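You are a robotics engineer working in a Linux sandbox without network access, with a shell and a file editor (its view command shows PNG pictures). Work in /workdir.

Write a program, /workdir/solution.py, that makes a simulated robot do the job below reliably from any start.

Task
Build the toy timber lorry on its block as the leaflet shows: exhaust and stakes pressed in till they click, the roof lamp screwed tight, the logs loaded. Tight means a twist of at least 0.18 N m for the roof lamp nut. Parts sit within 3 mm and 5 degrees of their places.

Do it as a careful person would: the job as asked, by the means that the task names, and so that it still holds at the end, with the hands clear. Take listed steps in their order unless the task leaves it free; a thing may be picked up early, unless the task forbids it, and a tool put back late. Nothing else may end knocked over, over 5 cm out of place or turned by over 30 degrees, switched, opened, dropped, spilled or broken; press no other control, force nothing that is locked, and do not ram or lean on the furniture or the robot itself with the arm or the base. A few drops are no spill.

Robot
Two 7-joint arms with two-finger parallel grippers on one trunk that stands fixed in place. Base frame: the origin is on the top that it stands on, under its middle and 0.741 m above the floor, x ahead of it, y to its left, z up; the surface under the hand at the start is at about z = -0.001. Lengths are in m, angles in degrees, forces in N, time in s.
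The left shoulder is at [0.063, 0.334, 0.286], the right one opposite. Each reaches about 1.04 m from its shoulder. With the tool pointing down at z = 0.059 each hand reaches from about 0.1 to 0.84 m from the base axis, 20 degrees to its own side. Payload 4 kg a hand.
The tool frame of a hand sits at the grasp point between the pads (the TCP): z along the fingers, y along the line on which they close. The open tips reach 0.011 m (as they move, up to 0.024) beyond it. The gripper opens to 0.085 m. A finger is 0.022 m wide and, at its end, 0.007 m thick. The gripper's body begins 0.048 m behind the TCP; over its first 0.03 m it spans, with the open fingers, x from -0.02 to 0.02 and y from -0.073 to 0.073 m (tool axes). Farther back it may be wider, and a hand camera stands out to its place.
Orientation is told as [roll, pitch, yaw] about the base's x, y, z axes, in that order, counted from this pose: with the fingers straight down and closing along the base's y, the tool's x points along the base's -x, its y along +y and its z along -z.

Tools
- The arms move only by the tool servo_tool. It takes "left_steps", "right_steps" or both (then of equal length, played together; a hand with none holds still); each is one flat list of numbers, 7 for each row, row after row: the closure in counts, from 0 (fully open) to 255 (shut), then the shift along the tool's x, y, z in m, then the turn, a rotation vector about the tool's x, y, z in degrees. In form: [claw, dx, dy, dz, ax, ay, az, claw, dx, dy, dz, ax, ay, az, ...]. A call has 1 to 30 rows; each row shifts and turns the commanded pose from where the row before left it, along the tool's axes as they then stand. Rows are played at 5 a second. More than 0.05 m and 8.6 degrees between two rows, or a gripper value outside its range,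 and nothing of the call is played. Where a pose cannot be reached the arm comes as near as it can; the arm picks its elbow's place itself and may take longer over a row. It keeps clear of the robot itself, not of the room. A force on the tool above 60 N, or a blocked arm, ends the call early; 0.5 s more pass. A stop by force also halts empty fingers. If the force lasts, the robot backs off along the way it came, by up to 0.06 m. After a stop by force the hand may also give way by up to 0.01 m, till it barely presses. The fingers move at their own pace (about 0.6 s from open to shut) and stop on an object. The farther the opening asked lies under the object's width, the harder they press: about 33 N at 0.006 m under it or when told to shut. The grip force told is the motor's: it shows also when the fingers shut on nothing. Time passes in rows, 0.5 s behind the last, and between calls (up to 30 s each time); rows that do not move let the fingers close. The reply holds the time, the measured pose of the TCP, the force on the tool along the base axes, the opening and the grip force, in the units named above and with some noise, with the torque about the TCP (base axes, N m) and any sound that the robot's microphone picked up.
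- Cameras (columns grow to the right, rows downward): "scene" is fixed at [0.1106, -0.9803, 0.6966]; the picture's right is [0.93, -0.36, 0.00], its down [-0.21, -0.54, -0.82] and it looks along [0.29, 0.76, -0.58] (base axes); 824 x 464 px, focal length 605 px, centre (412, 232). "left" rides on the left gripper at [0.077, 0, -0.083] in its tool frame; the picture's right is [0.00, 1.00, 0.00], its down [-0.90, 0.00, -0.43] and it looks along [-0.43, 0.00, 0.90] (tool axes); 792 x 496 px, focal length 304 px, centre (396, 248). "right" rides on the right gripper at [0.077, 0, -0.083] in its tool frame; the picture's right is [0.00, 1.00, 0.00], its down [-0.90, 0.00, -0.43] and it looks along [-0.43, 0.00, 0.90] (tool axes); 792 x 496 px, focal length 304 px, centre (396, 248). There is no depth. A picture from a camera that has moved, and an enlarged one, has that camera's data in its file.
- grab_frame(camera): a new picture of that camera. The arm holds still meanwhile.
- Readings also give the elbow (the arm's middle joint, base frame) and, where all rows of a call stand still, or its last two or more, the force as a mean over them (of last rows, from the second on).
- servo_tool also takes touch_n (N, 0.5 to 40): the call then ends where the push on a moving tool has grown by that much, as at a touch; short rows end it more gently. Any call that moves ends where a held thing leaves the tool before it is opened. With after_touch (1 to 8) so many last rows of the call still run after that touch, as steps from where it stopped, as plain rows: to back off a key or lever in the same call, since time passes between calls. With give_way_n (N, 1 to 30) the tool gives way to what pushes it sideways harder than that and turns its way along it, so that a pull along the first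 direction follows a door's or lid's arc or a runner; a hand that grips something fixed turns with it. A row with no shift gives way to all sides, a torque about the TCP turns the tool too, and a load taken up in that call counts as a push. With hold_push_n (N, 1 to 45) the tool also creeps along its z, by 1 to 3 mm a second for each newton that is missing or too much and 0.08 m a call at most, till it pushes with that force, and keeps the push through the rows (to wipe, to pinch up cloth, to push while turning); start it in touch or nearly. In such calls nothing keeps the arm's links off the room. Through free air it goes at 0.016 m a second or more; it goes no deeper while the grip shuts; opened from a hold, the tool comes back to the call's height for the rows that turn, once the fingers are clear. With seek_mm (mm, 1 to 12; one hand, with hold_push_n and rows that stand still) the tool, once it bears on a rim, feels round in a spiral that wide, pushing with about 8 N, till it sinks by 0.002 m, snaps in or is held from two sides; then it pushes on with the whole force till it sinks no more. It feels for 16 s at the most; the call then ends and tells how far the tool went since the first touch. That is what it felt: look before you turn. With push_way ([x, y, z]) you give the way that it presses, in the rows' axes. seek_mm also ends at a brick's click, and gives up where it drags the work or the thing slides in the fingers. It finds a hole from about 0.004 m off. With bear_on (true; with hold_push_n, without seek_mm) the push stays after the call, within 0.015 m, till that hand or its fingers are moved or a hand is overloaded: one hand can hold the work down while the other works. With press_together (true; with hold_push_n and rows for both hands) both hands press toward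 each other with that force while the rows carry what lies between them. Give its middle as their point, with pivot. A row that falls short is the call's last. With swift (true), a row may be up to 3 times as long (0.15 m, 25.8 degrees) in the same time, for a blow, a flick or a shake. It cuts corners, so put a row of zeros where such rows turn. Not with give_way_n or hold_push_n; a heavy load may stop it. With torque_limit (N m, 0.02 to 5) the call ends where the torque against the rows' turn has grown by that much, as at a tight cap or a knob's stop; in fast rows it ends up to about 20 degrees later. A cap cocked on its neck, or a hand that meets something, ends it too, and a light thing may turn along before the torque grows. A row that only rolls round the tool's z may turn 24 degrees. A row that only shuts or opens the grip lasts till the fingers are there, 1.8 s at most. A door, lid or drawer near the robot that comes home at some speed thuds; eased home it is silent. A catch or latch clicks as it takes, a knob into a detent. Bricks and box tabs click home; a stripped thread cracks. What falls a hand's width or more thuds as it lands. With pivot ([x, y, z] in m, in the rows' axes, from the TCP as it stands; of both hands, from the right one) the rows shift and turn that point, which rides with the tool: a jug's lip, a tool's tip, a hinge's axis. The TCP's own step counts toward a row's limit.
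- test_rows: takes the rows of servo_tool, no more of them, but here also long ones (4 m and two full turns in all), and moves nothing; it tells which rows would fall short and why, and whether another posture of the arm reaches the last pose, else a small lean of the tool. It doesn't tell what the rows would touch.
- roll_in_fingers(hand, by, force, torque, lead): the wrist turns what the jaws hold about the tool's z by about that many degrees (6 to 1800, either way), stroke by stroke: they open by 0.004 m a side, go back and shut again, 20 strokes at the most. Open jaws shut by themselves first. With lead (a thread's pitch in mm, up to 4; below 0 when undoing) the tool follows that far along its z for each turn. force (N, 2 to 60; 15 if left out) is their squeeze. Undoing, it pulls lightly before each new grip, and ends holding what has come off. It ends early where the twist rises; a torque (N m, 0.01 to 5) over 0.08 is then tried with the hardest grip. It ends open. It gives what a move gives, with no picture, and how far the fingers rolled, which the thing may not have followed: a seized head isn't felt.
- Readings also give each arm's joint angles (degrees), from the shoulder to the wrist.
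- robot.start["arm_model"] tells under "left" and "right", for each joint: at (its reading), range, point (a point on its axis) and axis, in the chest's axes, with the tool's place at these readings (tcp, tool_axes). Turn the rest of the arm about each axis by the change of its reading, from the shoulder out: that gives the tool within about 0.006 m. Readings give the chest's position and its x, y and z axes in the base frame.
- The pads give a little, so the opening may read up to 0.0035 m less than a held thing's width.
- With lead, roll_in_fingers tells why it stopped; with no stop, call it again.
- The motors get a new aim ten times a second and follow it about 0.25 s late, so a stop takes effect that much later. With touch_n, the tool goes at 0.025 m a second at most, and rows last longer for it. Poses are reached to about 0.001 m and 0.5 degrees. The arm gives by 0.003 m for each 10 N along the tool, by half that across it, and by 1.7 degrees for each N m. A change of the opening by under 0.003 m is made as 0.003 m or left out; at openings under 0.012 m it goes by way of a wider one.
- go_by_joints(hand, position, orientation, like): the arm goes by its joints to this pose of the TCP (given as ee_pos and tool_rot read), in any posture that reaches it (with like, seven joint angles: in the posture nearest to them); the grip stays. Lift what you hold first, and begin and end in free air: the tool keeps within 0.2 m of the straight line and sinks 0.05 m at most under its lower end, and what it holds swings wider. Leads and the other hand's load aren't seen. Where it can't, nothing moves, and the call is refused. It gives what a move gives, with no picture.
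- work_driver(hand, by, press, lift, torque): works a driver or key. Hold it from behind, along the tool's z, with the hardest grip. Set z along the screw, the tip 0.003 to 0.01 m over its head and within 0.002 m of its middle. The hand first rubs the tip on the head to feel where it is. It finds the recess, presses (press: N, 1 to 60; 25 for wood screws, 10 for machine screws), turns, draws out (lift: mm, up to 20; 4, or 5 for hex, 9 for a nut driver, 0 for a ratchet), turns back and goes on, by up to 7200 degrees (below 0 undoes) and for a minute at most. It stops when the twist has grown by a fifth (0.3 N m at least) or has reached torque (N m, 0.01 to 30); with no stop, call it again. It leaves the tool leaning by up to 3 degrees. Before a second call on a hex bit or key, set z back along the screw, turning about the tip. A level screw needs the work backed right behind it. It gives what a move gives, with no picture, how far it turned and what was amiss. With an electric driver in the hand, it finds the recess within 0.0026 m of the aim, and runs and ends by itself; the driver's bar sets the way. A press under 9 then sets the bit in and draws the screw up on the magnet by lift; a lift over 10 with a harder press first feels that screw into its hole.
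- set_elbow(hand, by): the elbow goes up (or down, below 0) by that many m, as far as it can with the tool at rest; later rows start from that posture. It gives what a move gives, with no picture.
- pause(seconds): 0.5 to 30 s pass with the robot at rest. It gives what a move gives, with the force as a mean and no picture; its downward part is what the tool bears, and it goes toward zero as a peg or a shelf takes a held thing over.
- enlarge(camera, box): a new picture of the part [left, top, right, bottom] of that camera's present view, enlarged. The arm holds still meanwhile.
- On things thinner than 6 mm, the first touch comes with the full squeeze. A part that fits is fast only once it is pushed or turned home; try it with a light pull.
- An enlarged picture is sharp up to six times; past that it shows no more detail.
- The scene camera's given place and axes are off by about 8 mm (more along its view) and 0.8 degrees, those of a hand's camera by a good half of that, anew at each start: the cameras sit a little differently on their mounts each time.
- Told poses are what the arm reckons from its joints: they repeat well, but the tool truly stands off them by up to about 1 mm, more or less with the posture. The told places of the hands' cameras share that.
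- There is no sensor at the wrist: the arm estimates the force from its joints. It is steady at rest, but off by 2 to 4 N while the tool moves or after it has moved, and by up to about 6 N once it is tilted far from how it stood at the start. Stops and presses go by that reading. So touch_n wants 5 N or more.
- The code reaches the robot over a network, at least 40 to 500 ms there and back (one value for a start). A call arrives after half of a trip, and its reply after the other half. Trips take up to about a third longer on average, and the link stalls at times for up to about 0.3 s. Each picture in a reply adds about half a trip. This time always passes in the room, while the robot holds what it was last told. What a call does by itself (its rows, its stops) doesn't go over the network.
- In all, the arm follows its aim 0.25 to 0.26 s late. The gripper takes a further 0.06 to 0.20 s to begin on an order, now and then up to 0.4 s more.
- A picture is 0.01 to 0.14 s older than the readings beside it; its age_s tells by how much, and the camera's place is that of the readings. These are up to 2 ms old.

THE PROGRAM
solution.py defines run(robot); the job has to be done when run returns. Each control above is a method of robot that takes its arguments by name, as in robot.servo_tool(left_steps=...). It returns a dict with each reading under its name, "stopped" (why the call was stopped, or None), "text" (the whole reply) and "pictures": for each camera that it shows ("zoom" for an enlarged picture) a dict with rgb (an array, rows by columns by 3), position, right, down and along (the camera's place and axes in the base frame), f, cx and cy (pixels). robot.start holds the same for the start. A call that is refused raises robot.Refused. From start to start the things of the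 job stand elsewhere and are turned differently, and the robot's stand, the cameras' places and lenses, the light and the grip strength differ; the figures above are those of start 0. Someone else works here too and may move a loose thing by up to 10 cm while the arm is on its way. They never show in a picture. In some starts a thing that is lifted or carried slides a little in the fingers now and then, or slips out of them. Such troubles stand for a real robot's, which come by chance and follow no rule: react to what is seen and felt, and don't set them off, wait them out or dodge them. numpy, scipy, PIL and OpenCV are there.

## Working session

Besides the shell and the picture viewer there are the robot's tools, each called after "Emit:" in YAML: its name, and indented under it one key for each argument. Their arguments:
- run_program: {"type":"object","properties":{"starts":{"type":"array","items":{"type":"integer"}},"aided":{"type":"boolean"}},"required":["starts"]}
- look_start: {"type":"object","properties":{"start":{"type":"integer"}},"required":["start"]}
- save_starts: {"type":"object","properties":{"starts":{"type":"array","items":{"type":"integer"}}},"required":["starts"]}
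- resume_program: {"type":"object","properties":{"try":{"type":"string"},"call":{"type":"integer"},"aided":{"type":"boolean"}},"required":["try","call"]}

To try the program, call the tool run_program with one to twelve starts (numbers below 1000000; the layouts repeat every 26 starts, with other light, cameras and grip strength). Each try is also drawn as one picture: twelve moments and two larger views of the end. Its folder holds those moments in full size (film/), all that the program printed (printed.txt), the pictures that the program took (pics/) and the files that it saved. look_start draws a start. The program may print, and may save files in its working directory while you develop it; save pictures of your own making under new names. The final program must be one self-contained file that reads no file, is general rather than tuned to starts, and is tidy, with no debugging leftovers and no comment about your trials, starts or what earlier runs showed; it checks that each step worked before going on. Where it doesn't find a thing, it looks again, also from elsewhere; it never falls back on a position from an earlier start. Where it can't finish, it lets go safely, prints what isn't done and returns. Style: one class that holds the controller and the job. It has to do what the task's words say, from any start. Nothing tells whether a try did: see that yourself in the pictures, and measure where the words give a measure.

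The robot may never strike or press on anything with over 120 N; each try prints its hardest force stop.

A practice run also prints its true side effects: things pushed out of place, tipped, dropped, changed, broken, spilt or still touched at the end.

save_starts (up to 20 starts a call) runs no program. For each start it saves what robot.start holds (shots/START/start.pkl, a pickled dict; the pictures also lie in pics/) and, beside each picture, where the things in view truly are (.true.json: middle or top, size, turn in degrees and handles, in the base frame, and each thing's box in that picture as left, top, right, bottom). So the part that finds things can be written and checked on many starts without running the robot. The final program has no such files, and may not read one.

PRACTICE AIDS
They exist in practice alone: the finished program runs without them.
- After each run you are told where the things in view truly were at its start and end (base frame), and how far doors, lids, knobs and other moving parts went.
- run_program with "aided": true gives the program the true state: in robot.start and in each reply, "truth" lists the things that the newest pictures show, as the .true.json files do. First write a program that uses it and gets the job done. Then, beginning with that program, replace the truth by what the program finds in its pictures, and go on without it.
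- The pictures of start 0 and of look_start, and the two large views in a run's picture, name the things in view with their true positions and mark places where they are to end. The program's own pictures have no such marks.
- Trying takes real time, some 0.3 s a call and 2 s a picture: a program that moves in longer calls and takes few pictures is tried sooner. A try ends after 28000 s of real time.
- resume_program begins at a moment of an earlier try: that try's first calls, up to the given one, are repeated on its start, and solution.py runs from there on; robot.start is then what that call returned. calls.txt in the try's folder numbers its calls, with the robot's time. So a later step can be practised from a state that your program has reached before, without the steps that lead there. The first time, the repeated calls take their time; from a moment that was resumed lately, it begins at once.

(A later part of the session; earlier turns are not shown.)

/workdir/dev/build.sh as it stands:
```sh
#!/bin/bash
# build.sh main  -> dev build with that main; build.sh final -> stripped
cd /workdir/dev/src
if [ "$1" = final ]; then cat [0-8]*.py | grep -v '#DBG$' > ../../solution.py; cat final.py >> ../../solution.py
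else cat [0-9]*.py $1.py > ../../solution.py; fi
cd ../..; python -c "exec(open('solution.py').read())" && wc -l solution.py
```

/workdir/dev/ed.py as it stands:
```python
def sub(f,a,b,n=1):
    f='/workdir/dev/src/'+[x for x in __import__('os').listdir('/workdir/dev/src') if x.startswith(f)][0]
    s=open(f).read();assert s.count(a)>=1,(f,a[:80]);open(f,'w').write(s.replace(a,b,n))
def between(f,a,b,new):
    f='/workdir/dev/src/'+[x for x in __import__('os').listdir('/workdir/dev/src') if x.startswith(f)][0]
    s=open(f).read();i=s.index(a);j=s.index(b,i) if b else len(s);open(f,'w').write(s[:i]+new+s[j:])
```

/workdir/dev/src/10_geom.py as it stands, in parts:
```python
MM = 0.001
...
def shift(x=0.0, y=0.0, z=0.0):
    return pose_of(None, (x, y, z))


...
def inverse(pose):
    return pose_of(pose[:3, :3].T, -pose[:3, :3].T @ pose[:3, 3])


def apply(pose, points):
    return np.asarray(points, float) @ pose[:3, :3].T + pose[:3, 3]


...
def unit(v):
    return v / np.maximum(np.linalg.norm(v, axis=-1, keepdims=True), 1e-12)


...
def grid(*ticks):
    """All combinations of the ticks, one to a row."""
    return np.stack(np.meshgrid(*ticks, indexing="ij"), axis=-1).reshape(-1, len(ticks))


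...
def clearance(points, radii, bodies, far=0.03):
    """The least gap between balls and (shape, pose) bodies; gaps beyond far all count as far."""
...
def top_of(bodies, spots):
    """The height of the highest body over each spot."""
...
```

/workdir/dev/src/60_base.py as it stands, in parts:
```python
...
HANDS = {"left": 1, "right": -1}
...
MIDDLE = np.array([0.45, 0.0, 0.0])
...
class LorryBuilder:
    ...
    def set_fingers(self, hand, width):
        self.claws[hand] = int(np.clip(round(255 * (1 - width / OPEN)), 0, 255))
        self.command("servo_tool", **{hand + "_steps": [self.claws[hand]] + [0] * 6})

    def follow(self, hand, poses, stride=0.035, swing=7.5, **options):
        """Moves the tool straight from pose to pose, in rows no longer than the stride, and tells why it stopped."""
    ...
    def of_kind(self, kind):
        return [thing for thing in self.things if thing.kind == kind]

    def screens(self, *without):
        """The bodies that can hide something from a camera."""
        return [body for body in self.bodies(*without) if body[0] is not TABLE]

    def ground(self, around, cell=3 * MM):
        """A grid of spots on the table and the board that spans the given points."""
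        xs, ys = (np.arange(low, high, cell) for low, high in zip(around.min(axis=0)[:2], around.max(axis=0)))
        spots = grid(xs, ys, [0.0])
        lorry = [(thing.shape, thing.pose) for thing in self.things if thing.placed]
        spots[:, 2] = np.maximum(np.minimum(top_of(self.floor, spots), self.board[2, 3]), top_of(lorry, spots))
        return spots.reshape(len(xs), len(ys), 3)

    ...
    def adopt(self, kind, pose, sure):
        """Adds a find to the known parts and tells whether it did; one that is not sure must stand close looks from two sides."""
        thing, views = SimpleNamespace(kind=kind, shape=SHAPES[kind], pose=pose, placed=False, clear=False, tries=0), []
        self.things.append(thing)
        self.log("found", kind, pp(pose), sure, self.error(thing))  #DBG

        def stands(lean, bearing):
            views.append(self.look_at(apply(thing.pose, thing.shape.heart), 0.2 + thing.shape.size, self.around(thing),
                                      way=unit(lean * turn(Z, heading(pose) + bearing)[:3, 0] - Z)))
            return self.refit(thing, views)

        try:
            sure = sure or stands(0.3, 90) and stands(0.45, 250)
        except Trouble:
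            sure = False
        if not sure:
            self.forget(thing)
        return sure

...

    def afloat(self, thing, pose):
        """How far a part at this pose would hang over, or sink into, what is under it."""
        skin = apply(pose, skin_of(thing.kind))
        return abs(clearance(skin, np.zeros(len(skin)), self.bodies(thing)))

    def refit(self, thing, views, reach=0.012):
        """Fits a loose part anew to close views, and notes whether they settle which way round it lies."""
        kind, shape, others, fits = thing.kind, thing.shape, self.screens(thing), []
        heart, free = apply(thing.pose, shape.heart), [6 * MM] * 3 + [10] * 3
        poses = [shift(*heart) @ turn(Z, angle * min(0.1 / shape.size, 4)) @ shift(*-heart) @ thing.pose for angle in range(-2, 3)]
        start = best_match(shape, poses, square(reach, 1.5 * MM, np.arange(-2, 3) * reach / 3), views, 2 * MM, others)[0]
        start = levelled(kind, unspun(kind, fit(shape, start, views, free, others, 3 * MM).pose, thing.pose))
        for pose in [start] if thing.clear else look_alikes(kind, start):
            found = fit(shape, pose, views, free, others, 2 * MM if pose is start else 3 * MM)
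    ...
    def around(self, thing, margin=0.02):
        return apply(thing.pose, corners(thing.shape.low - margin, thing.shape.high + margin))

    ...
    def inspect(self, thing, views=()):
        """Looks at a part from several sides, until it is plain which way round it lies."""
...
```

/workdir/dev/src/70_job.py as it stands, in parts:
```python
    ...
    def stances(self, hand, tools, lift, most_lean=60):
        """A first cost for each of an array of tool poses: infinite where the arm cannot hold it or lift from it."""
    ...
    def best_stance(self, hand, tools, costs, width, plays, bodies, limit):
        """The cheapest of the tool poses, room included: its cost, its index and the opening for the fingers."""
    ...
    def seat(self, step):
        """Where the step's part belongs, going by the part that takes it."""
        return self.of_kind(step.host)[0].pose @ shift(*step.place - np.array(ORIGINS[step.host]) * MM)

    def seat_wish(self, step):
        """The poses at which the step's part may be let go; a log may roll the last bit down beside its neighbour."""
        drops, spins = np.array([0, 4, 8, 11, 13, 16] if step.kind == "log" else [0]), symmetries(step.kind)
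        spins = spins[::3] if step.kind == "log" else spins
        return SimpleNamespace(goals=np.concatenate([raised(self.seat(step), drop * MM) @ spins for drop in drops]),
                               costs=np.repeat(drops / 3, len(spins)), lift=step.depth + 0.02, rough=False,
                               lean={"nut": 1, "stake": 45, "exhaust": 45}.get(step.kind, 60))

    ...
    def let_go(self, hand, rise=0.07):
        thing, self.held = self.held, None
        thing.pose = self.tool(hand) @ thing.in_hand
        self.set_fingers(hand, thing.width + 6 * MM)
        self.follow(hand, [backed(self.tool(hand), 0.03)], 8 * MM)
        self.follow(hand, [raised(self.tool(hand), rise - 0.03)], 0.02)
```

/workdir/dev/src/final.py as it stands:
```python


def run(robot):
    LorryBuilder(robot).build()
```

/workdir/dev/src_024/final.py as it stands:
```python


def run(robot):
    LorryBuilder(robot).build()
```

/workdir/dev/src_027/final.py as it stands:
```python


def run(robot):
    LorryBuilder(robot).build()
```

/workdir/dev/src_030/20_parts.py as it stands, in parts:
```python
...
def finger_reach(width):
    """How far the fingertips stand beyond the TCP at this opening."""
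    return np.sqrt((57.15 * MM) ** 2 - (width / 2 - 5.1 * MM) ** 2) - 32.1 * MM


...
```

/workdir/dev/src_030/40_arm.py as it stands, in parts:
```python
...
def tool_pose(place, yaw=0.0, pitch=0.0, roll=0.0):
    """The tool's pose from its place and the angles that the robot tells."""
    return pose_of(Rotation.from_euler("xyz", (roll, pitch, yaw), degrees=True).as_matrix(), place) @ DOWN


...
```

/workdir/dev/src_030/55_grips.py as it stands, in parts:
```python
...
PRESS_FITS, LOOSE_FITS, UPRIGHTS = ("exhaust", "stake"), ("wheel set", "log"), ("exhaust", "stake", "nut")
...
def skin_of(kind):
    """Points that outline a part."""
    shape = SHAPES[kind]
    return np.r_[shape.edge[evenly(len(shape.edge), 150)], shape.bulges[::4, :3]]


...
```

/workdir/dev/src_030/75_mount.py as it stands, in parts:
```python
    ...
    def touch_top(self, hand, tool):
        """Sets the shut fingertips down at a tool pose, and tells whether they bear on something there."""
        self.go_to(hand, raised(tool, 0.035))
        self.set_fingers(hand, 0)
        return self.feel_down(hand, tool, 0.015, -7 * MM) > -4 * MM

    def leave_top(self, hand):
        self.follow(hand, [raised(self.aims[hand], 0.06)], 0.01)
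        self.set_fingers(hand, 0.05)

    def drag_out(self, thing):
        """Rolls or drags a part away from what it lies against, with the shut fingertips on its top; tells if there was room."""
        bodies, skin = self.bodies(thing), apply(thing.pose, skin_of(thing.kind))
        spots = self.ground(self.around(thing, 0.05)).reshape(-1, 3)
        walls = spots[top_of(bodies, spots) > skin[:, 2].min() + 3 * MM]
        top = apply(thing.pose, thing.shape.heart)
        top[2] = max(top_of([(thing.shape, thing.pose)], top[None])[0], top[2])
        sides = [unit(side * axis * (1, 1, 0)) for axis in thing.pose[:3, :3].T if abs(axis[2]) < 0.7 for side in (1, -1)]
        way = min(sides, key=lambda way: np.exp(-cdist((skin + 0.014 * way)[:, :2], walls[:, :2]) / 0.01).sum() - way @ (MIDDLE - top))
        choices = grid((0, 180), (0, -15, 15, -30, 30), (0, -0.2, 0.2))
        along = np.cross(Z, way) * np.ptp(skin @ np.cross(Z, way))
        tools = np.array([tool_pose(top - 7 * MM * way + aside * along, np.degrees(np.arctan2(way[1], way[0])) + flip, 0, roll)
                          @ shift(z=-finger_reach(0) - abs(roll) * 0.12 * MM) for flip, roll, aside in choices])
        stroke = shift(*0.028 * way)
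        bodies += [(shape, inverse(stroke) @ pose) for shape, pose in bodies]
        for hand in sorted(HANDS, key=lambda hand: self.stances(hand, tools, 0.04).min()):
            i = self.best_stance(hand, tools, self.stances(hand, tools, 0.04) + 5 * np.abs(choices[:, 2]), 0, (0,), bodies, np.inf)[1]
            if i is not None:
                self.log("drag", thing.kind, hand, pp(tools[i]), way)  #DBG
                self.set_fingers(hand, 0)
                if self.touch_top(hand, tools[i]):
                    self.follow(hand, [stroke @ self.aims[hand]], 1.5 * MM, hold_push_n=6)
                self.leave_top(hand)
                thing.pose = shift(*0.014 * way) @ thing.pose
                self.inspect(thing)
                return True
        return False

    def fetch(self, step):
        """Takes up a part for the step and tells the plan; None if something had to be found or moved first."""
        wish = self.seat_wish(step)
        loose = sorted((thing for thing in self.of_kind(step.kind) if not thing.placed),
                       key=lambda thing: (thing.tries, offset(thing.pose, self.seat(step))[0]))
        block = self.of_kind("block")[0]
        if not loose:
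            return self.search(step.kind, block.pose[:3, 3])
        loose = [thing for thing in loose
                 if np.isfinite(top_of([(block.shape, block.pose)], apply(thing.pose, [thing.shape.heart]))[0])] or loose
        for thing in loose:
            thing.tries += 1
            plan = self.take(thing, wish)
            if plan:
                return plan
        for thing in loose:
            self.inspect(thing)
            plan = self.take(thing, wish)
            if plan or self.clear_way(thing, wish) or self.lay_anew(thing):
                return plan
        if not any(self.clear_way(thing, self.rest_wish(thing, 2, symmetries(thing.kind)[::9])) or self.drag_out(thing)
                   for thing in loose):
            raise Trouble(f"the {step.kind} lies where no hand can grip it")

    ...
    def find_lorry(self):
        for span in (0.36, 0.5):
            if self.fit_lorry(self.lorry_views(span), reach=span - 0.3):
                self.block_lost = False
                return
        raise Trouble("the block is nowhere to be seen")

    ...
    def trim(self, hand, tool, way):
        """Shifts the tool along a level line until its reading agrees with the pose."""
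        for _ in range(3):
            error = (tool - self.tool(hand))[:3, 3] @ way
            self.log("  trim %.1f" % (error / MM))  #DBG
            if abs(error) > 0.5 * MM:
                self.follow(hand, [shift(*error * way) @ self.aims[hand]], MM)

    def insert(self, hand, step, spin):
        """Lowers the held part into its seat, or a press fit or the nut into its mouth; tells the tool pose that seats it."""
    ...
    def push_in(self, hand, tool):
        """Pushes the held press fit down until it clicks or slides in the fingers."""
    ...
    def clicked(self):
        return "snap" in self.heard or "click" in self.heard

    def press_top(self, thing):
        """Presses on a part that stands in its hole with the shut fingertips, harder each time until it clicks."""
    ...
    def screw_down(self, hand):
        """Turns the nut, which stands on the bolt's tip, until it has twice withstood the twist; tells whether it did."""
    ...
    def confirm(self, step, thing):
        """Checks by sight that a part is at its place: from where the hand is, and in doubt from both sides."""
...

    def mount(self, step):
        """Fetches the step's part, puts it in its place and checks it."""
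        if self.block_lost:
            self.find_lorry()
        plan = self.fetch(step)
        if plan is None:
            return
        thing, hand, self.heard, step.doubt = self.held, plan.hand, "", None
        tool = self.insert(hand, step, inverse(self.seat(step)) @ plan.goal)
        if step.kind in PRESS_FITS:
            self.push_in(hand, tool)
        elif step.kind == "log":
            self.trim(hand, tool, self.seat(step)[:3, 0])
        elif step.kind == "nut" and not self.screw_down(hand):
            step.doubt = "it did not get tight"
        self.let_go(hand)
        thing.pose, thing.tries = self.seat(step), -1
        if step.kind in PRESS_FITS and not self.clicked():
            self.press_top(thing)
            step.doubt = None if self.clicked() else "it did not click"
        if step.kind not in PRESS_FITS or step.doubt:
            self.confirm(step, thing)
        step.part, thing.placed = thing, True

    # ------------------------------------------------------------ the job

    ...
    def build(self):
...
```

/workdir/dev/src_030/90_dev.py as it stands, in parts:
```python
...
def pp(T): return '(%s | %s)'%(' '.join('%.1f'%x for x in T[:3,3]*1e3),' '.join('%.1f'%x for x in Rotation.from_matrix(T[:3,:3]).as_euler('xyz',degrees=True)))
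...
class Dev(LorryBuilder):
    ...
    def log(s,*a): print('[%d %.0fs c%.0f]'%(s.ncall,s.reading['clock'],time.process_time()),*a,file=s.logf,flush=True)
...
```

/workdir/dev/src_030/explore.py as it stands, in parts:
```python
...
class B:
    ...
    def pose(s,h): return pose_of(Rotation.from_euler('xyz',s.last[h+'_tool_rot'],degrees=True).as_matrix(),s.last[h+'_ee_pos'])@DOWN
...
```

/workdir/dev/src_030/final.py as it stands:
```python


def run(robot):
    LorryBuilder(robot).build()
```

```bash
cd /workdir/dev; sed -n 360,402p ../runs/031_start59/log.txt | cut -c1-200; echo; sed -n 385,470p ../runs/031_start60/log.txt | cut -c1-190
```

```text
[699 1428s c91] host deck (-0.2 0.0 52.1 | -0.0 0.0 -0.0)
[703 1440s c91]   > servo_tool | stopped in row 8 (right hand): TOUCH
[703 1440s c91]   down (-0.1 0.1 -0.6 | 0.0 0.1 -0.1) [-0.9, 0.1, 0.3]
[703 1440s c91]   trim -0.1
[703 1440s c91]   trim -0.1
[703 1440s c91]   trim -0.1
[708 1445s c91] SITS log (-0.2 -1.1 0.8 | -0.0 0.7 -0.1) 0.93
[708 1445s c91] === STEP log [-0.057  0.008  0.072]
[708 1445s c94] plan log left 19.0 grip (8.3 0.0 19.6 | 180.0 -45.0 180.0) pick (859.7 -121.8 31.0 | 178.7 -45.1 -50.0) put (477.8 -69.0 111.0 | 179.9 -44.9 -14.4) 30
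[717 1473s c94] refit log (862.9 -133.0 4.6 | 0.0 8.0 133.0) share 0.86 new 0.96 rating 1.01 [(46, 0)] err [-2.1 -4.  -7.4] yaw 4 tilt 11
[717 1473s c97] plan log NONE
[721 1481s c98] refit log (864.6 -129.2 11.1 | 0.0 0.0 129.1) share 0.81 new 0.96 rating 0.97 [(96, 0)] err [-0.4 -0.2 -0.9] yaw 0 tilt 11
[721 1481s c99] plan log left 17.3 grip (-9.9 0.0 -21.2 | 0.0 45.0 0.0) pick (858.3 -121.5 32.3 | 180.0 -45.0 -50.9) put (476.2 -68.6 112.7 | 179.9 -44.9 -14.4) 30
[724 1487s c100] refit log (864.8 -129.9 11.0 | 0.0 0.0 129.1) share 0.77 new 0.89 rating 0.88 [(83, 0)] err [-0.2 -0.9 -1. ] yaw 0 tilt 11
[724 1487s c101] plan log left 17.3 grip (10.7 0.0 -22.0 | 0.0 45.0 180.0) pick (858.1 -121.5 33.0 | 180.0 -45.0 -50.9) put (475.4 -68.3 113.5 | 179.9 -44.9 -14.4) 30
[728 1495s c101] gripped log width 16.1 of 16.3 off (-0.4 0.1 0.4 | 0.1 0.1 -0.2) 43.6
[733 1505s c102] in hand log (2.1 0.0 2.4 | -0.2 -2.7 0.2) 0.89
[733 1505s c102] lorry (0.4 0.1 0.0 | 0.2 -0.0 0.1) 0.81
[733 1505s c102] host deck (-0.1 0.0 52.0 | -0.0 0.0 0.1)
[737 1512s c102] FORCED DROP log (478.6 -77.2 152.9 | -179.8 -0.1 165.4)
[741 1517s c102] DROPPED log [ 0.465 -0.074  0.225]
[746 1524s c103] found log (483.5 -87.5 94.4 | -9.6 -5.8 165.2) False err [ 1.5 -1.5 14.4] yaw -1 tilt 2
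[750 1532s c103] refit log (486.4 -84.8 91.7 | 0.0 -0.0 165.5) share 0.85 new 0.87 rating 1.10 [(53, 0)] err [ 4.4  1.2 11.7] yaw -1 tilt 2
[753 1540s c105] refit log (481.1 -70.2 75.7 | 0.0 -0.0 165.5) share 0.95 new 0.91 rating 1.20 [(101, 0)] err [ 0.1 -0.2 -0.3] yaw -1 tilt 116
[753 1540s c105] TROUBLE the log slipped out 
[753 1540s c124] plan log NONE
[757 1566s c125] refit log (480.9 -69.8 75.7 | 0.0 0.0 165.4) share 0.92 new 0.92 rating 1.17 [(40, 0)] err [-0.1  0.2 -0.3] yaw -1 tilt 116
[760 1572s c126] refit log (481.1 -70.5 76.0 | 0.0 -0.0 165.5) share 0.86 new 0.83 rating 1.11 [(82, 0)] err [ 0.1 -0.5 -0. ] yaw -1 tilt 116
[760 1572s c146] plan log NONE
[760 1572s c166] plan log NONE
[760 1572s c186] plan log NONE
[760 1572s c205] plan log NONE
[760 1572s c206] TROUBLE the log lies where no hand can grip it 
[760 1572s c225] plan log NONE
[763 1608s c226] refit log (481.1 -69.8 75.7 | 0.0 0.0 165.5) share 0.90 new 0.91 rating 1.15 [(37, 0)] err [ 0.1  0.2 -0.3] yaw -1 tilt 116
[766 1614s c227] refit log (480.8 -70.5 76.0 | -0.0 -0.0 165.5) share 0.88 new 0.83 rating 1.13 [(84, 0)] err [-0.2 -0.5 -0. ] yaw -1 tilt 116
[766 1614s c246] plan log NONE
[766 1614s c264] plan log NONE
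[766 1614s c283] plan log NONE
[766 1614s c301] plan log NONE
[766 1614s c301] TROUBLE the log lies where no hand can grip it 
[766 1614s c321] plan log NONE
[769 1650s c321] refit log (481.0 -69.8 75.8 | 0.0 0.0 165.5) share 0.93 new 0.94 rating 1.18 [(39, 0)] err [-0.   0.2 -0.2] yaw -1 tilt 116

[781 1647s c116]   HEARD ['heard: snap']
[781 1647s c116]   press 25 (-0.3 -0.7 1.5 | 0.0 0.2 0.2) [-0.8, -3.1, 24.4] heard: snap
[783 1650s c116] === STEP log [-0.057 -0.008  0.072]
[783 1650s c117] plan log left 2.2 grip (0.0 0.0 22.0 | 180.0 0.0 0.0) pick (373.0 -116.7 37.7 | -175.4 -0.1 81.7) put (356.2 50.3 100.5 | -179.9 0.1 -100.3) 30
[791 1672s c117] refit log (373.0 -116.3 13.5 | 0.0 0.0 81.8) share 0.93 new 0.95 rating 1.18 [(64, 0)] err [ 1.   0.7 -0.5] yaw -0 tilt 3
[791 1672s c118] plan log left 0.8 grip (0.0 0.0 22.0 | 180.0 0.0 180.0) pick (373.0 -116.3 35.5 | 180.0 0.0 81.8) put (356.2 50.3 100.5 | -179.9 0.1 -100.3) 30
[795 1678s c119] refit log (372.6 -116.6 13.4 | 0.0 0.0 81.8) share 0.93 new 0.91 rating 1.18 [(129, 0)] err [ 0.6  0.4 -0.6] yaw -0 tilt 3
[795 1678s c119] plan log left 0.7 grip (0.0 0.0 22.0 | 180.0 0.0 180.0) pick (372.6 -116.6 35.4 | 180.0 0.0 81.8) put (356.2 50.3 100.5 | -179.9 0.1 -100.3) 30
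[799 1686s c119] gripped log width 16.4 of 16.3 off (-0.4 0.2 0.2 | -0.0 0.1 -0.2) 29.6
[804 1698s c119] FORCED DROP log (294.5 99.1 153.1 | -0.3 -0.1 79.6)
[805 1699s c119]   HEARD ['heard: thud']
[806 1700s c119]   HEARD ['heard: thud']
[808 1703s c119] DROPPED log [0.294 0.1   0.224]
[814 1711s c123] found log (369.3 55.3 69.4 | 0.0 0.5 79.8) False err [ 62.3 -27.7 -76.6] yaw 174 tilt 7
[818 1724s c123] refit log (385.9 39.0 79.7 | -0.0 0.0 80.0) share 0.61 new 0.62 rating 0.52 [(16, 0)] err [ 78.9 -44.  -66.3] yaw 174 tilt 7
[818 1724s c127] found log (384.4 69.4 82.1 | -13.2 -5.3 81.5) False err [ 77.4 -13.6 -63.9] yaw 176 tilt 7
[821 1731s c127] refit log (387.9 43.5 79.1 | 0.0 0.0 81.8) share 0.49 new 0.51 rating 0.61 [(-2, 0)] err [ 80.9 -39.5 -66.9] yaw 176 tilt 7
[828 1755s c140] found log (352.2 180.1 33.1 | -0.8 -20.2 80.9) False err [  49.2   90.1 -112.9] yaw -179 tilt 7
[832 1769s c140] refit log (363.2 168.4 106.7 | 0.0 0.0 77.2) share 0.16 new 0.15 rating 0.16 [(-23, 0)] err [ 60.2  78.4 -39.3] yaw 177 tilt 7
[835 1781s c154] found log (315.2 80.7 68.9 | -0.4 -3.5 79.3) False err [  8.2  -2.3 -77.1] yaw 173 tilt 7
[839 1795s c155] refit log (315.7 78.1 60.5 | 0.0 -4.4 77.3) share 0.41 new 0.76 rating 0.44 [(1, 0)] err [  8.7  -4.9 -85.5] yaw 171 tilt 7
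[842 1824s c186] found log (311.6 57.6 73.5 | 13.8 13.7 82.3) False err [  4.6 -25.4 -72.5] yaw 176 tilt 7
[846 1835s c186] refit log (313.8 74.1 60.2 | 0.0 9.7 79.9) share 0.37 new 0.50 rating 0.43 [(-1, 0)] err [  6.8  -8.9 -85.8] yaw 174 tilt 7
[849 1850s c197] found log (328.4 133.5 30.2 | 0.0 -13.7 77.7) False err [  25.4   43.5 -115.8] yaw 178 tilt 7
[853 1860s c198] refit log (317.7 112.8 28.5 | 0.0 0.0 74.1) share 0.00 new 0.00 rating 0.00 [(0, 0)] err [  14.7   22.8 -117.5] yaw 174 tilt 7
[853 1860s c202] found log (395.3 181.0 79.8 | 2.4 3.3 81.0) False err [ 92.3  91.  -66.2] yaw -179 tilt 7
[856 1871s c203] refit log (392.5 168.0 72.7 | 0.0 -6.6 78.7) share 0.63 new 0.77 rating 0.73 [(22, 0)] err [ 89.5  78.  -73.3] yaw 179 tilt 7
[859 1878s c204] refit log (391.2 169.8 63.3 | -0.0 -2.2 80.3) share 0.77 new 0.85 rating 0.84 [(11, 0)] err [ 88.2  79.8 -82.7] yaw -180 tilt 7
[859 1878s c204] TROUBLE the log slipped out 
[859 1878s c225] plan log NONE
[863 1907s c226] refit log (403.9 176.5 56.1 | 0.0 8.3 77.4) share 0.60 new 0.74 rating 0.60 [(11, 0)] err [100.9  86.5 -89.9] yaw 177 tilt 7
[866 1914s c229] found log (314.4 75.3 73.2 | -8.5 -2.2 79.6) False err [  7.4  -7.7 -72.8] yaw 174 tilt 7
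[870 1922s c229] refit log (319.5 69.4 79.7 | 0.0 -0.0 84.9) share 0.23 new 0.23 rating -0.27 [(-35, 0)] err [ 12.5 -13.6 -66.3] yaw 179 tilt 7
[870 1922s c232] found log (387.7 63.7 80.6 | -14.0 -7.9 80.1) False err [ 80.7 -19.3 -65.4] yaw 174 tilt 7
[873 1929s c233] refit log (392.1 59.4 75.2 | 0.0 0.0 80.4) share 0.42 new 0.50 rating 0.19 [(-12, 0)] err [ 85.1 -23.6 -70.8] yaw 174 tilt 7
[879 1948s c238] found log (389.8 167.9 79.7 | -0.1 0.7 80.1) False err [ 86.8  77.9 -66.3] yaw -180 tilt 7
[883 1961s c239] refit log (393.2 165.9 77.6 | 0.0 0.6 74.2) share 0.36 new 0.56 rating 0.50 [(6, 0)] err [ 90.2  75.9 -68.4] yaw 174 tilt 7
[883 1961s c244] found log (313.4 73.4 68.8 | -1.9 0.1 79.9) False err [  6.4  -9.6 -77.2] yaw 174 tilt 7
[887 1972s c245] refit log (327.3 82.2 60.3 | 0.0 -0.9 82.1) share 0.59 new 0.74 rating 0.62 [(8, 0)] err [ 20.3  -0.8 -85.7] yaw 176 tilt 7
[890 1976s c252] found log (309.7 51.7 69.6 | -3.8 -0.1 79.9) False err [  2.7 -31.3 -76.4] yaw 174 tilt 7
[894 1988s c252] refit log (323.1 48.4 61.0 | 0.0 0.5 80.2) share 0.82 new 0.95 rating 0.82 [(10, 0)] err [ 16.1 -34.6 -85. ] yaw 174 tilt 7
[897 1994s c253] refit log (324.5 48.8 63.9 | 0.0 -0.2 79.9) share 0.71 new 0.75 rating 0.75 [(34, 0)] err [ 17.5 -34.2 -82.1] yaw 174 tilt 7
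[897 1994s c253] TROUBLE the log is not where it was 
[897 1994s c274] plan log NONE
[900 2020s c275] refit log (326.2 42.3 54.6 | 0.0 -0.0 79.9) share 0.74 new 0.91 rating 0.74 [(8, 0)] err [ 19.2 -40.7 -91.4] yaw 174 tilt 7
[904 2033s c275] refit log (325.8 54.8 62.7 | 0.0 -0.1 79.9) share 0.77 new 0.97 rating 0.92 [(20, 0)] err [ 18.8 -28.2 -83.3] yaw 174 tilt 7
[904 2033s c297] plan log NONE
[904 2033s c317] plan log NONE
[904 2033s c339] plan log NONE
[904 2033s c359] plan log NONE
[904 2033s c359] TROUBLE the log lies where no hand can grip it 
[904 2033s c380] plan log NONE
[908 2075s c381] refit log (326.9 48.9 54.4 | 0.0 0.1 79.8) share 0.78 new 0.88 rating 0.95 [(11, 0)] err [ 19.9 -34.1 -91.6] yaw 174 tilt 7
[912 2088s c382] refit log (326.6 39.1 46.9 | -0.0 -3.9 80.6) share 0.44 new 0.45 rating 0.46 [(4, 0)] err [ 19.6 -43.9 -99.1] yaw 175 tilt 7
[915 2095s c385] found log (383.0 36.3 78.1 | -8.0 1.4 79.6) False err [ 76.  -46.7 -67.9] yaw 174 tilt 7
[919 2103s c386] refit log (385.1 41.7 70.1 | 0.0 11.4 83.3) share 0.62 new 0.64 rating 0.78 [(27, 0)] err [ 78.1 -41.3 -75.9] yaw 177 tilt 7
[923 2110s c387] refit log (385.4 40.4 59.0 | -0.0 10.1 79.2) share 0.31 new 0.28 rating 0.41 [(-14, 0)] err [ 78.4 -42.6 -87. ] yaw 173 tilt 7
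[923 2110s c390] found log (311.5 51.0 77.3 | 18.0 9.6 80.3) False err [  4.5 -32.  -68.7] yaw 174 tilt 7
[926 2119s c391] refit log (315.4 66.0 65.3 | 0.0 5.0 78.8) share 0.40 new 0.53 rating 0.48 [(-4, 0)] err [  8.4 -17.  -80.7] yaw 173 tilt 7
[929 2124s c397] found log (384.1 43.5 79.0 | -11.6 2.6 79.5) False err [ 77.1 -39.5 -67. ] yaw 174 tilt 7
[933 2136s c397] refit log (389.9 55.6 72.5 | 0.0 2.8 78.5) share 0.51 new 0.50 rating 0.68 [(3, 0)] err [ 82.9 -27.4 -73.5] yaw 173 tilt 7
[933 2136s c403] found log (312.7 55.9 81.1 | 20.4 8.2 80.2) False err [  5.7 -27.1 -64.9] yaw 174 tilt 7
[936 2146s c403] refit log (313.5 56.0 68.6 | 0.0 10.3 80.1) share 0.39 new 0.45 rating 0.46 [(-8, 0)] err [  6.5 -27.  -77.4] yaw 174 tilt 7
[939 2151s c411] found log (403.4 145.2 70.3 | 7.3 0.7 79.8) False err [100.4  55.2 -75.7] yaw 180 tilt 7
[943 2163s c411] refit log (393.2 160.7 83.7 | 0.0 -15.0 75.3) share 0.70 new 0.79 rating 0.50 [(27, 0)] err [ 90.2  70.7 -62.3] yaw 175 tilt 7
[949 2190s c445] found log (390.8 47.1 44.8 | 130.7 -65.5 -119.9) False err [  83.8  -35.9 -101.2] yaw -26 tilt 7
[953 2222s c446] refit log (389.3 47.2 53.9 | -180.0 -60.3 -113.5) share 0.59 new 0.74 rating 0.53 [(25, 0)] err [ 82.3 -35.8 -92.1] yaw -20 tilt 7
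[956 2228s c453] found log (337.4 -7.4 9.4 | -0.1 1.9 169.8) False err [-34.6 109.6  -4.6] yaw 88 tilt 3
[960 2241s c454] refit log (340.3 -6.7 12.0 | 0.0 -8.3 172.4) share 0.44 new 0.25 rating 0.44 [(2, 0)] err [-31.7 110.3  -2. ] yaw 90 tilt 3
[960 2241s c461] found log (390.5 166.6 75.5 | 0.0 -2.7 77.1) False err [ 87.5  76.6 -70.5] yaw 177 tilt 7
[964 2255s c462] refit log (391.4 156.4 132.4 | 0.0 -0.0 79.7) share 0.27 new 0.29 rating 0.25 [(-34, 0)] err [ 88.4  66.4 -13.6] yaw 180 tilt 7
[967 2262s c468] found log (320.1 159.9 25.6 | 7.5 0.6 80.1) False err [  17.1   69.9 -120.4] yaw -180 tilt 7
[971 2274s c469] refit log (320.9 161.8 28.5 | 0.0 -0.0 80.1) share 0.62 new 0.62 rating 0.35 [(15, 0)] err [  17.9   71.8 -117.5] yaw -180 tilt 7
[979 2308s c484] found log (382.9 43.4 80.8 | -18.3 -1.2 79.6) False err [ 75.9 -39.6 -65.2] yaw 174 tilt 7
[983 2319s c485] refit log (388.8 55.2 78.9 | -0.0 -0.0 80.0) share 0.65 new 0.65 rating 0.58 [(22, 0)] err [ 81.8 -27.8 -67.1] yaw 174 tilt 7
[993 2350s c494] found log (579.2 477.8 3.2 | -0.0 -0.5 82.0) False err [ 284.2  378.8 -150.8] yaw -178 tilt 7
[997 2359s c495] refit log (577.4 471.6 13.1 | 0.0 -0.0 81.9) share 0.48 new 0.48 rating 0.26 [(-3, 0)] err [ 282.4  372.6 -140.9] yaw -178 tilt 7
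[1009 2403s c507] found log (391.5 170.7 79.0 | 0.0 5.0 79.8) False err [ 88.5  80.7 -67. ] yaw 180 tilt 7
[1013 2413s c508] refit log (392.5 156.3 132.5 | 0.0 -0.0 76.3) share 0.22 new 0.21 rating 0.23 [(-40, 0)] err [ 89.5  66.3 -13.5] yaw 176 tilt 7
[1019 2436s c524] found log (392.6 167.2 76.2 | 0.0 3.4 83.8) False err [ 89.6  77.2 -69.8] yaw -176 tilt 7
[1023 2448s c525] refit log (391.7 165.8 81.3 | 0.0 -9.9 77.8) share 0.75 new 0.92 rating 0.79 [(33, 0)] err [ 88.7  75.8 -64.7] yaw 178 tilt 7
[1026 2453s c526] refit log (389.7 167.3 73.2 | -0.0 0.4 80.1) share 0.79 new 0.82 rating 0.85 [(41, 0)] err [ 86.7  77.3 -72.8] yaw -180 tilt 7
[1026 2453s c526] TROUBLE the log is not where it was 
[1026 2453s c547] plan log NONE
[1030 2483s c548] refit log (390.3 172.9 81.4 | -0.0 10.7 80.2) share 0.40 new 0.69 rating 0.45 [(7, 0)] err [ 87.3  82.9 -64.6] yaw -180 tilt 7
[1033 2490s c550] found log (315.0 74.0 78.4 | 6.8 3.9 80.5) False err [  8.   -9.  -67.6] yaw 174 tilt 7
```

```bash
cd /workdir/dev; PYTHONPATH=. python - <<'E'
from ed import *
between('75','    def drag_out(self','    def fetch(self','''    def drag(self, thing, stroke):
        """Rolls or drags a part with the shut fingertips on its top; tells whether there was room for that."""
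        bodies, way = self.bodies(thing), unit(stroke)
        top = apply(thing.pose, thing.shape.heart)
        top[2] = max(top_of([(thing.shape, thing.pose)], top[None])[0], top[2])
        choices = grid((0, 180), (0, -15, 15, -30, 30), (0, -0.2, 0.2))
        along = np.cross(Z, way) * np.ptp(apply(thing.pose, skin_of(thing.kind)) @ np.cross(Z, way))
        tools = np.array([tool_pose(top - stroke / 4 + aside * along, np.degrees(np.arctan2(way[1], way[0])) + flip, 0, roll)
                          @ shift(z=-finger_reach(0) - abs(roll) * 0.12 * MM) for flip, roll, aside in choices])
        bodies += [(shape, shift(*-stroke) @ pose) for shape, pose in bodies]
        for hand in sorted(HANDS, key=lambda hand: self.stances(hand, tools, 0.04).min()):
            i = self.best_stance(hand, tools, self.stances(hand, tools, 0.04) + 5 * np.abs(choices[:, 2]), 0, (0,), bodies, np.inf)[1]
            if i is not None:
                self.log("drag", thing.kind, hand, pp(tools[i]), stroke)  #DBG
                self.set_fingers(hand, 0)
                if self.touch_top(hand, tools[i]):
                    self.follow(hand, [shift(*stroke) @ self.aims[hand]], 1.5 * MM, hold_push_n=6)
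                self.leave_top(hand)
                thing.pose = shift(*stroke / 2) @ thing.pose
                self.inspect(thing)
                return True
        return False

    def drag_out(self, thing):
        """Drags a part away from what it lies against."""
        skin, spots = apply(thing.pose, skin_of(thing.kind)), self.ground(self.around(thing, 0.05)).reshape(-1, 3)
        walls = spots[top_of(self.bodies(thing), spots) > skin[:, 2].min() + 3 * MM]
        sides = [unit(side * axis * (1, 1, 0)) for axis in thing.pose[:3, :3].T if abs(axis[2]) < 0.7 for side in (1, -1)]

        def cramp(way):
            return np.exp(-cdist((skin + 0.014 * way)[:, :2], walls[:, :2]) / 0.01).sum() - way @ (MIDDLE - skin.mean(axis=0))

        return self.drag(thing, 0.028 * min(sides, key=cramp))

''')
between('75','    def mount(self','    # ------------------------------------------------------------ the job','''    def put_on(self, step):
        """Fetches the step's part, puts it in its place and checks it; tells the part, or None."""
        plan = self.fetch(step)
        if plan is None:
            return None
        thing, hand, self.heard = self.held, plan.hand, ""
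        tool = self.insert(hand, step, inverse(self.seat(step)) @ plan.goal)
        if step.kind in PRESS_FITS:
            self.push_in(hand, tool)
        elif step.kind == "log":
            self.trim(hand, tool, self.seat(step)[:3, 0])
        elif step.kind == "nut" and not self.screw_down(hand):
            step.doubt = "it did not get tight"
        self.let_go(hand)
        thing.pose, thing.tries = self.seat(step), -1
        if step.kind in PRESS_FITS and not self.clicked():
            self.press_top(thing)
            step.doubt = None if self.clicked() else "it did not click"
        if step.kind not in PRESS_FITS or step.doubt:
            self.confirm(step, thing)
        return thing

    def bedded_log(self, step):
        """A log that already lies in the step's bed, slid along to its place, since no finger gets between two logs; or None."""
        for thing in self.of_kind("log") if step.kind == "log" else []:
            ends = apply(inverse(self.seat(step)) @ thing.pose, [-0.04 * X, 0.04 * X])
            if thing.placed or np.abs(ends[:, 1:]).max() > 3.5 * MM or self.plan(thing, self.seat_wish(step)):
                continue
            self.inspect(thing)
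            for _ in range(4):
                error = (inverse(self.seat(step)) @ thing.pose)[0, 3]
                self.log("bedded", error / MM)  #DBG
                if abs(error) < 2 * MM or not self.drag(thing, -error * self.seat(step)[:3, 0]):
                    break
            step.doubt = "it is not even with the others" if abs(error) > 3 * MM else None
            return thing
        return None

    def mount(self, step):
        if self.block_lost:
            self.find_lorry()
        step.doubt = None
        step.part = self.bedded_log(step) or self.put_on(step)
        if step.part:
            step.part.placed = True

''')
sub('60','''            sure = sure or stands(0.3, 90) and stands(0.45, 250)
''','''            sure = sure or stands(0.3, 90) and stands(0.45, 250) and self.gap_around(thing, thing.pose, self.lorry()) > -4 * MM
''')
between('60','    def afloat(self','    def refit(self','''    def gap_around(self, thing, pose, bodies):
        skin = apply(pose, skin_of(thing.kind))
        return clearance(skin, np.zeros(len(skin)), bodies)

    def afloat(self, thing, pose):
        """How far a part at this pose would hang over, or sink into, what is under it."""
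        return abs(self.gap_around(thing, pose, self.bodies(thing)))

''')
sub('60','''        lorry = [(thing.shape, thing.pose) for thing in self.things if thing.placed]
        spots[:, 2] = np.maximum(np.minimum(top_of(self.floor, spots), self.board[2, 3]), top_of(lorry, spots))''','''        spots[:, 2] = np.maximum(np.minimum(top_of(self.floor, spots), self.board[2, 3]), top_of(self.lorry(), spots))''')
sub('60','''    def screens(self, *without):''','''    def lorry(self):
        """The block and what is built on it."""
        return [(thing.shape, thing.pose) for thing in self.things if thing.placed]

    def screens(self, *without):''')
E
cat src/rec.py; cat src/e5.py; cat exp.sh; sed -n 735,755p ../runs/031_start59/calls.txt | cut -c1-120
```

```text
def run(robot):
    b=Dev(robot);b.wake();views=b.survey()
    pickle.dump(list(b.truth.values()),open('truth.pkl','wb'))

def run(robot):
    b=Dev(robot)
    try:
        b.get_ready()
        th=min(b.of_kind('log'),key=lambda t:t.pose[0,3]);b.inspect(th)
        b.log('DRAG',b.drag_out(th));b.log('PLAN',bool(b.plan(th,b.rest_wish(th,2,symmetries('log')[::9]))))
        th=b.of_kind('deck')[0];b.inspect(th);b.log('DRAG',b.drag_out(th))
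        th=b.of_kind('bonnet')[0];b.inspect(th);b.log('DRAG',b.drag_out(th))
    except Exception:
        import traceback;b.log(traceback.format_exc());print('CRASH')
#!/bin/bash
cd /workdir/dev/src; cat [0-9]*.py exp.py $1.py > ../../solution.py
735 1509.8 s servo_tool
736 1510.8 s servo_tool
737 1511.6 s servo_tool
738 1513.2 s servo_tool
739 1514.4 s servo_tool
740 1515.4 s servo_tool
741 1516.6 s pause
742 1518.7 s servo_tool
743 1520.2 s servo_tool
744 1523.0 s servo_tool
745 1524.2 s pause
746 1524.3 s enlarge
747 1530.2 s servo_tool
748 1531.0 s servo_tool
749 1532.2 s pause
750 1532.3 s enlarge
751 1538.7 s servo_tool
752 1539.9 s pause
753 1540.0 s enlarge
754 1563.5 s servo_tool
755 1564.3 s servo_tool
```

```bash
cd /workdir/dev; cat > src/e6.py <<'E'

class Off(Dev):
    def trim(s,hand,tool,way):
        if sum(bool(st.part) for st in s.steps)==14:
            d=7 if s.robot.start['pictures']['left']['rgb'].sum()%2 else -7
            s.log('FORCED OFFSET',d);tool=shift(*d*MM*way)@tool
        return super().trim(hand,tool,way)
def run(robot):
    b=Off(robot)
    try: b.build()
    except Exception:
        import traceback;b.log(traceback.format_exc());print('CRASH')
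    finally: pickle.dump(list(b.truth.values()),open('truth.pkl','wb'))
E
./build.sh e6
```

```text
2209 solution.py
```

Emit:
run_program:
  starts: [67,68,69,70]
  aided: true

```text
start 67: the program ran to its end; ended at 3504 s after 1190 calls; force stops 0; side effects: tlorry axle2 on the floor; picture: runs/032_start67/film.png
truly, at the start (base frame, m): building block middle [0.323, 0.039, 0.023], turned -84.0 degrees; lorry underframe middle [0.442, 0.052, 0.053], turned -84.0 degrees; lorry wheel set middle [0.223, 0.218, 0.026], turned -84.0 degrees; lorry wheel set middle [0.12, 0.209, 0.017], turned 19.0 degrees; lorry wheel set middle [0.192, 0.46, 0.022], turned 120.0 degrees; lorry deck middle [0.149, 0.014, 0.012], turned -118.0 degrees; lorry bonnet middle [0.341, 0.276, 0.018], turned 105.0 degrees; lorry cab middle [0.386, 0.431, 0.031], turned -7.0 degrees; toy log middle [0.475, -0.132, 0.012], turned 137.0 degrees; toy log middle [0.204, -0.178, 0.012], turned 94.0 degrees; toy log middle [0.53, -0.241, 0.012], turned -41.0 degrees; roof lamp nut middle [0.455, 0.253, 0.016], turned 6.0 degrees; yellow log stake middle [0.263, -0.154, 0.031], turned -84.0 degrees; yellow log stake middle [0.268, -0.197, 0.031], turned -84.0 degrees; yellow log stake middle [0.272, -0.241, 0.031], turned -84.0 degrees; yellow log stake middle [0.277, -0.285, 0.031], turned -84.0 degrees
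truly, at the end (base frame, m): building block middle [0.323, 0.039, 0.023], turned -84.0 degrees; lorry underframe middle [0.322, 0.039, 0.083], turned -84.0 degrees; lorry wheel set middle [0.326, 0.008, 0.049], turned 96.0 degrees; lorry deck middle [0.149, 0.014, 0.012], turned -118.0 degrees; lorry bonnet middle [0.341, 0.276, 0.018], turned 105.0 degrees; lorry cab middle [0.386, 0.431, 0.031], turned -7.0 degrees; toy log middle [0.475, -0.132, 0.012], turned 137.0 degrees; toy log middle [0.204, -0.178, 0.012], turned 94.0 degrees; toy log middle [0.53, -0.241, 0.012], turned -41.0 degrees; roof lamp nut middle [0.455, 0.253, 0.016], turned 6.0 degrees; yellow log stake middle [0.263, -0.154, 0.031], turned -84.0 degrees; yellow log stake middle [0.268, -0.197, 0.031], turned -84.0 degrees; yellow log stake middle [0.272, -0.241, 0.031], turned -84.0 degrees; yellow log stake middle [0.277, -0.285, 0.031], turned -84.0 degrees; exhaust stack middle [0.427, 0.352, 0.044], turned -84.0 degrees
Not done: wheel set (the wheel set is nowhere to be seen), deck, exhaust, bonnet, cab, nut, stake, stake, stake, stake, log, log, log

start 68: the program ran to its end; ended at 1913 s after 874 calls; force stops 0; side effects: none; picture: runs/032_start68/film.png
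truly, at the start (base frame, m): building block middle [0.34, -0.074, 0.026], turned -90.0 degrees; lorry underframe middle [0.482, -0.07, 0.056], turned 96.0 degrees; lorry wheel set middle [0.126, 0.202, 0.019], turned 137.0 degrees; lorry wheel set middle [0.354, 0.119, 0.029], turned 117.0 degrees; lorry wheel set middle [0.388, 0.333, 0.024], turned 180.0 degrees; lorry deck middle [0.161, -0.048, 0.013], turned -80.0 degrees; lorry bonnet middle [0.257, 0.37, 0.016], turned -167.0 degrees; lorry cab middle [0.348, 0.216, 0.033], turned -41.0 degrees; toy log middle [0.173, -0.302, 0.004], turned 88.0 degrees; toy log middle [0.252, -0.465, 0.014], turned -138.0 degrees; toy log middle [0.465, -0.415, 0.014], turned 152.0 degrees; roof lamp nut middle [0.671, 0.143, 0.008], turned -164.0 degrees; yellow log stake middle [0.259, -0.259, 0.033], turned -90.0 degrees; yellow log stake middle [0.258, -0.303, 0.033], turned -90.0 degrees; yellow log stake middle [0.258, -0.347, 0.033], turned -90.0 degrees; yellow log stake middle [0.258, -0.391, 0.033], turned -90.0 degrees
truly, at the end (base frame, m): building block middle [0.34, -0.075, 0.026], turned -90.0 degrees; lorry underframe middle [0.34, -0.074, 0.086], turned -90.0 degrees; lorry wheel set middle [0.339, -0.105, 0.051], turned 90.0 degrees; lorry wheel set middle [0.34, -0.002, 0.051], turned 90.0 degrees; lorry wheel set middle [0.341, -0.156, 0.051], turned 90.0 degrees; lorry deck middle [0.34, -0.074, 0.069], turned -90.0 degrees; lorry cab middle [0.34, -0.029, 0.097], turned -90.0 degrees; toy log middle [0.173, -0.302, 0.004], turned 88.0 degrees; toy log middle [0.331, -0.137, 0.078], turned 90.0 degrees; toy log middle [0.348, -0.131, 0.078], turned 90.0 degrees; roof lamp nut middle [0.341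, -0.024, 0.136], turned 173.0 degrees; yellow log stake middle [0.363, -0.095, 0.085], turned 121.0 degrees; yellow log stake middle [0.317, -0.094, 0.085], turned 43.0 degrees; yellow log stake middle [0.363, -0.168, 0.085], turned -89.0 degrees; yellow log stake middle [0.317, -0.168, 0.085], turned -111.0 degrees; exhaust stack middle [0.359, -0.065, 0.098], turned -111.0 degrees
Not done: log (it is not even with the others), log (the fingers do not get down to the log)

start 69: the program ran to its end; ended at 2087 s after 952 calls; force stops 0; side effects: none; picture: runs/032_start69/film.png
truly, at the start (base frame, m): building block middle [0.342, -0.035, 0.023], turned -95.0 degrees; lorry underframe middle [0.469, -0.023, 0.053], turned -97.0 degrees; lorry wheel set middle [0.316, 0.411, 0.022], turned -32.0 degrees; lorry wheel set middle [0.19, 0.289, 0.016], turned 3.0 degrees; lorry wheel set middle [0.292, 0.315, 0.026], turned -95.0 degrees; lorry deck middle [0.235, -0.025, 0.014], turned -95.0 degrees; lorry bonnet middle [0.44, 0.16, 0.017], turned 159.0 degrees; lorry cab middle [0.391, 0.318, 0.03], turned -100.0 degrees; toy log middle [0.135, -0.134, 0.001], turned -110.0 degrees; toy log middle [0.145, -0.267, 0.001], turned 88.0 degrees; toy log middle [0.379, -0.293, 0.011], turned -173.0 degrees; roof lamp nut middle [0.519, 0.166, 0.015], turned -26.0 degrees; yellow log stake middle [0.246, -0.212, 0.03], turned -95.0 degrees; yellow log stake middle [0.242, -0.256, 0.03], turned -95.0 degrees; yellow log stake middle [0.238, -0.3, 0.03], turned -95.0 degrees; yellow log stake middle [0.234, -0.343, 0.03], turned -95.0 degrees
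truly, at the end (base frame, m): building block middle [0.342, -0.035, 0.023], turned -95.0 degrees; lorry underframe middle [0.342, -0.035, 0.083], turned -95.0 degrees; lorry wheel set middle [0.336, -0.117, 0.048], turned 86.0 degrees; lorry wheel set middle [0.34, -0.066, 0.048], turned 85.0 degrees; lorry wheel set middle [0.348, 0.037, 0.048], turned -95.0 degrees; lorry deck middle [0.342, -0.036, 0.066], turned -95.0 degrees; lorry bonnet middle [0.349, 0.061, 0.081], turned -95.0 degrees; lorry cab middle [0.345, 0.01, 0.094], turned -95.0 degrees; toy log middle [0.328, -0.099, 0.075], turned 85.0 degrees; toy log middle [0.045, -0.042, 0.001], turned 67.0 degrees; toy log middle [0.344, -0.093, 0.075], turned 85.0 degrees; roof lamp nut middle [0.346, 0.015, 0.133], turned -107.0 degrees; yellow log stake middle [0.363, -0.057, 0.082], turned -15.0 degrees; yellow log stake middle [0.357, -0.131, 0.082], turned 163.0 degrees; yellow log stake middle [0.311, -0.127, 0.082], turned -104.0 degrees; exhaust stack middle [0.361, -0.028, 0.095], turned 6.0 degrees
Not done: log (it is not even with the others), log (the log is not where it was)

start 70: the program ran to its end; ended at 1597 s after 772 calls; force stops 0; side effects: none; picture: runs/032_start70/film.png
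truly, at the start (base frame, m): building block middle [0.331, 0.023, 0.025], turned -89.0 degrees; lorry underframe middle [0.475, 0.037, 0.055], turned 104.0 degrees; lorry wheel set middle [0.14, 0.191, 0.019], turned -172.0 degrees; lorry wheel set middle [0.276, 0.424, 0.029], turned 78.0 degrees; lorry wheel set middle [0.243, 0.365, 0.029], turned -89.0 degrees; lorry deck middle [0.224, 0.02, 0.016], turned -89.0 degrees; lorry bonnet middle [0.308, 0.253, 0.02], turned -48.0 degrees; lorry cab middle [0.614, 0.363, 0.023], turned -14.0 degrees; toy log middle [0.095, -0.141, 0.004], turned 58.0 degrees; toy log middle [0.296, -0.364, 0.014], turned 49.0 degrees; toy log middle [0.214, -0.373, 0.014], turned 110.0 degrees; roof lamp nut middle [0.444, 0.186, 0.018], turned -140.0 degrees; yellow log stake middle [0.255, -0.164, 0.033], turned -89.0 degrees; yellow log stake middle [0.256, -0.208, 0.033], turned -89.0 degrees; yellow log stake middle [0.256, -0.252, 0.033], turned -89.0 degrees; yellow log stake middle [0.257, -0.296, 0.033], turned -89.0 degrees
truly, at the end (base frame, m): building block middle [0.331, 0.022, 0.025], turned -89.0 degrees; lorry underframe middle [0.331, 0.022, 0.085], turned -89.0 degrees; lorry wheel set middle [0.33, 0.094, 0.051], turned -89.0 degrees; lorry wheel set middle [0.334, -0.06, 0.051], turned 91.0 degrees; lorry wheel set middle [0.333, -0.007, 0.051], turned -89.0 degrees; lorry deck middle [0.331, 0.022, 0.068], turned -89.0 degrees; lorry bonnet middle [0.329, 0.119, 0.084], turned -89.0 degrees; lorry cab middle [0.33, 0.068, 0.097], turned -89.0 degrees; toy log middle [0.342, -0.035, 0.078], turned -89.0 degrees; toy log middle [0.324, -0.041, 0.078], turned 91.0 degrees; toy log middle [0.333, -0.034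, 0.091], turned 91.0 degrees; roof lamp nut middle [0.33, 0.072, 0.136], turned 82.0 degrees; yellow log stake middle [0.355, 0.003, 0.085], turned 131.0 degrees; yellow log stake middle [0.309, 0.002, 0.085], turned -77.0 degrees; yellow log stake middle [0.356, -0.071, 0.085], turned 141.0 degrees; yellow log stake middle [0.31, -0.072, 0.085], turned 44.0 degrees
Not done: log (it is not even with the others)
```

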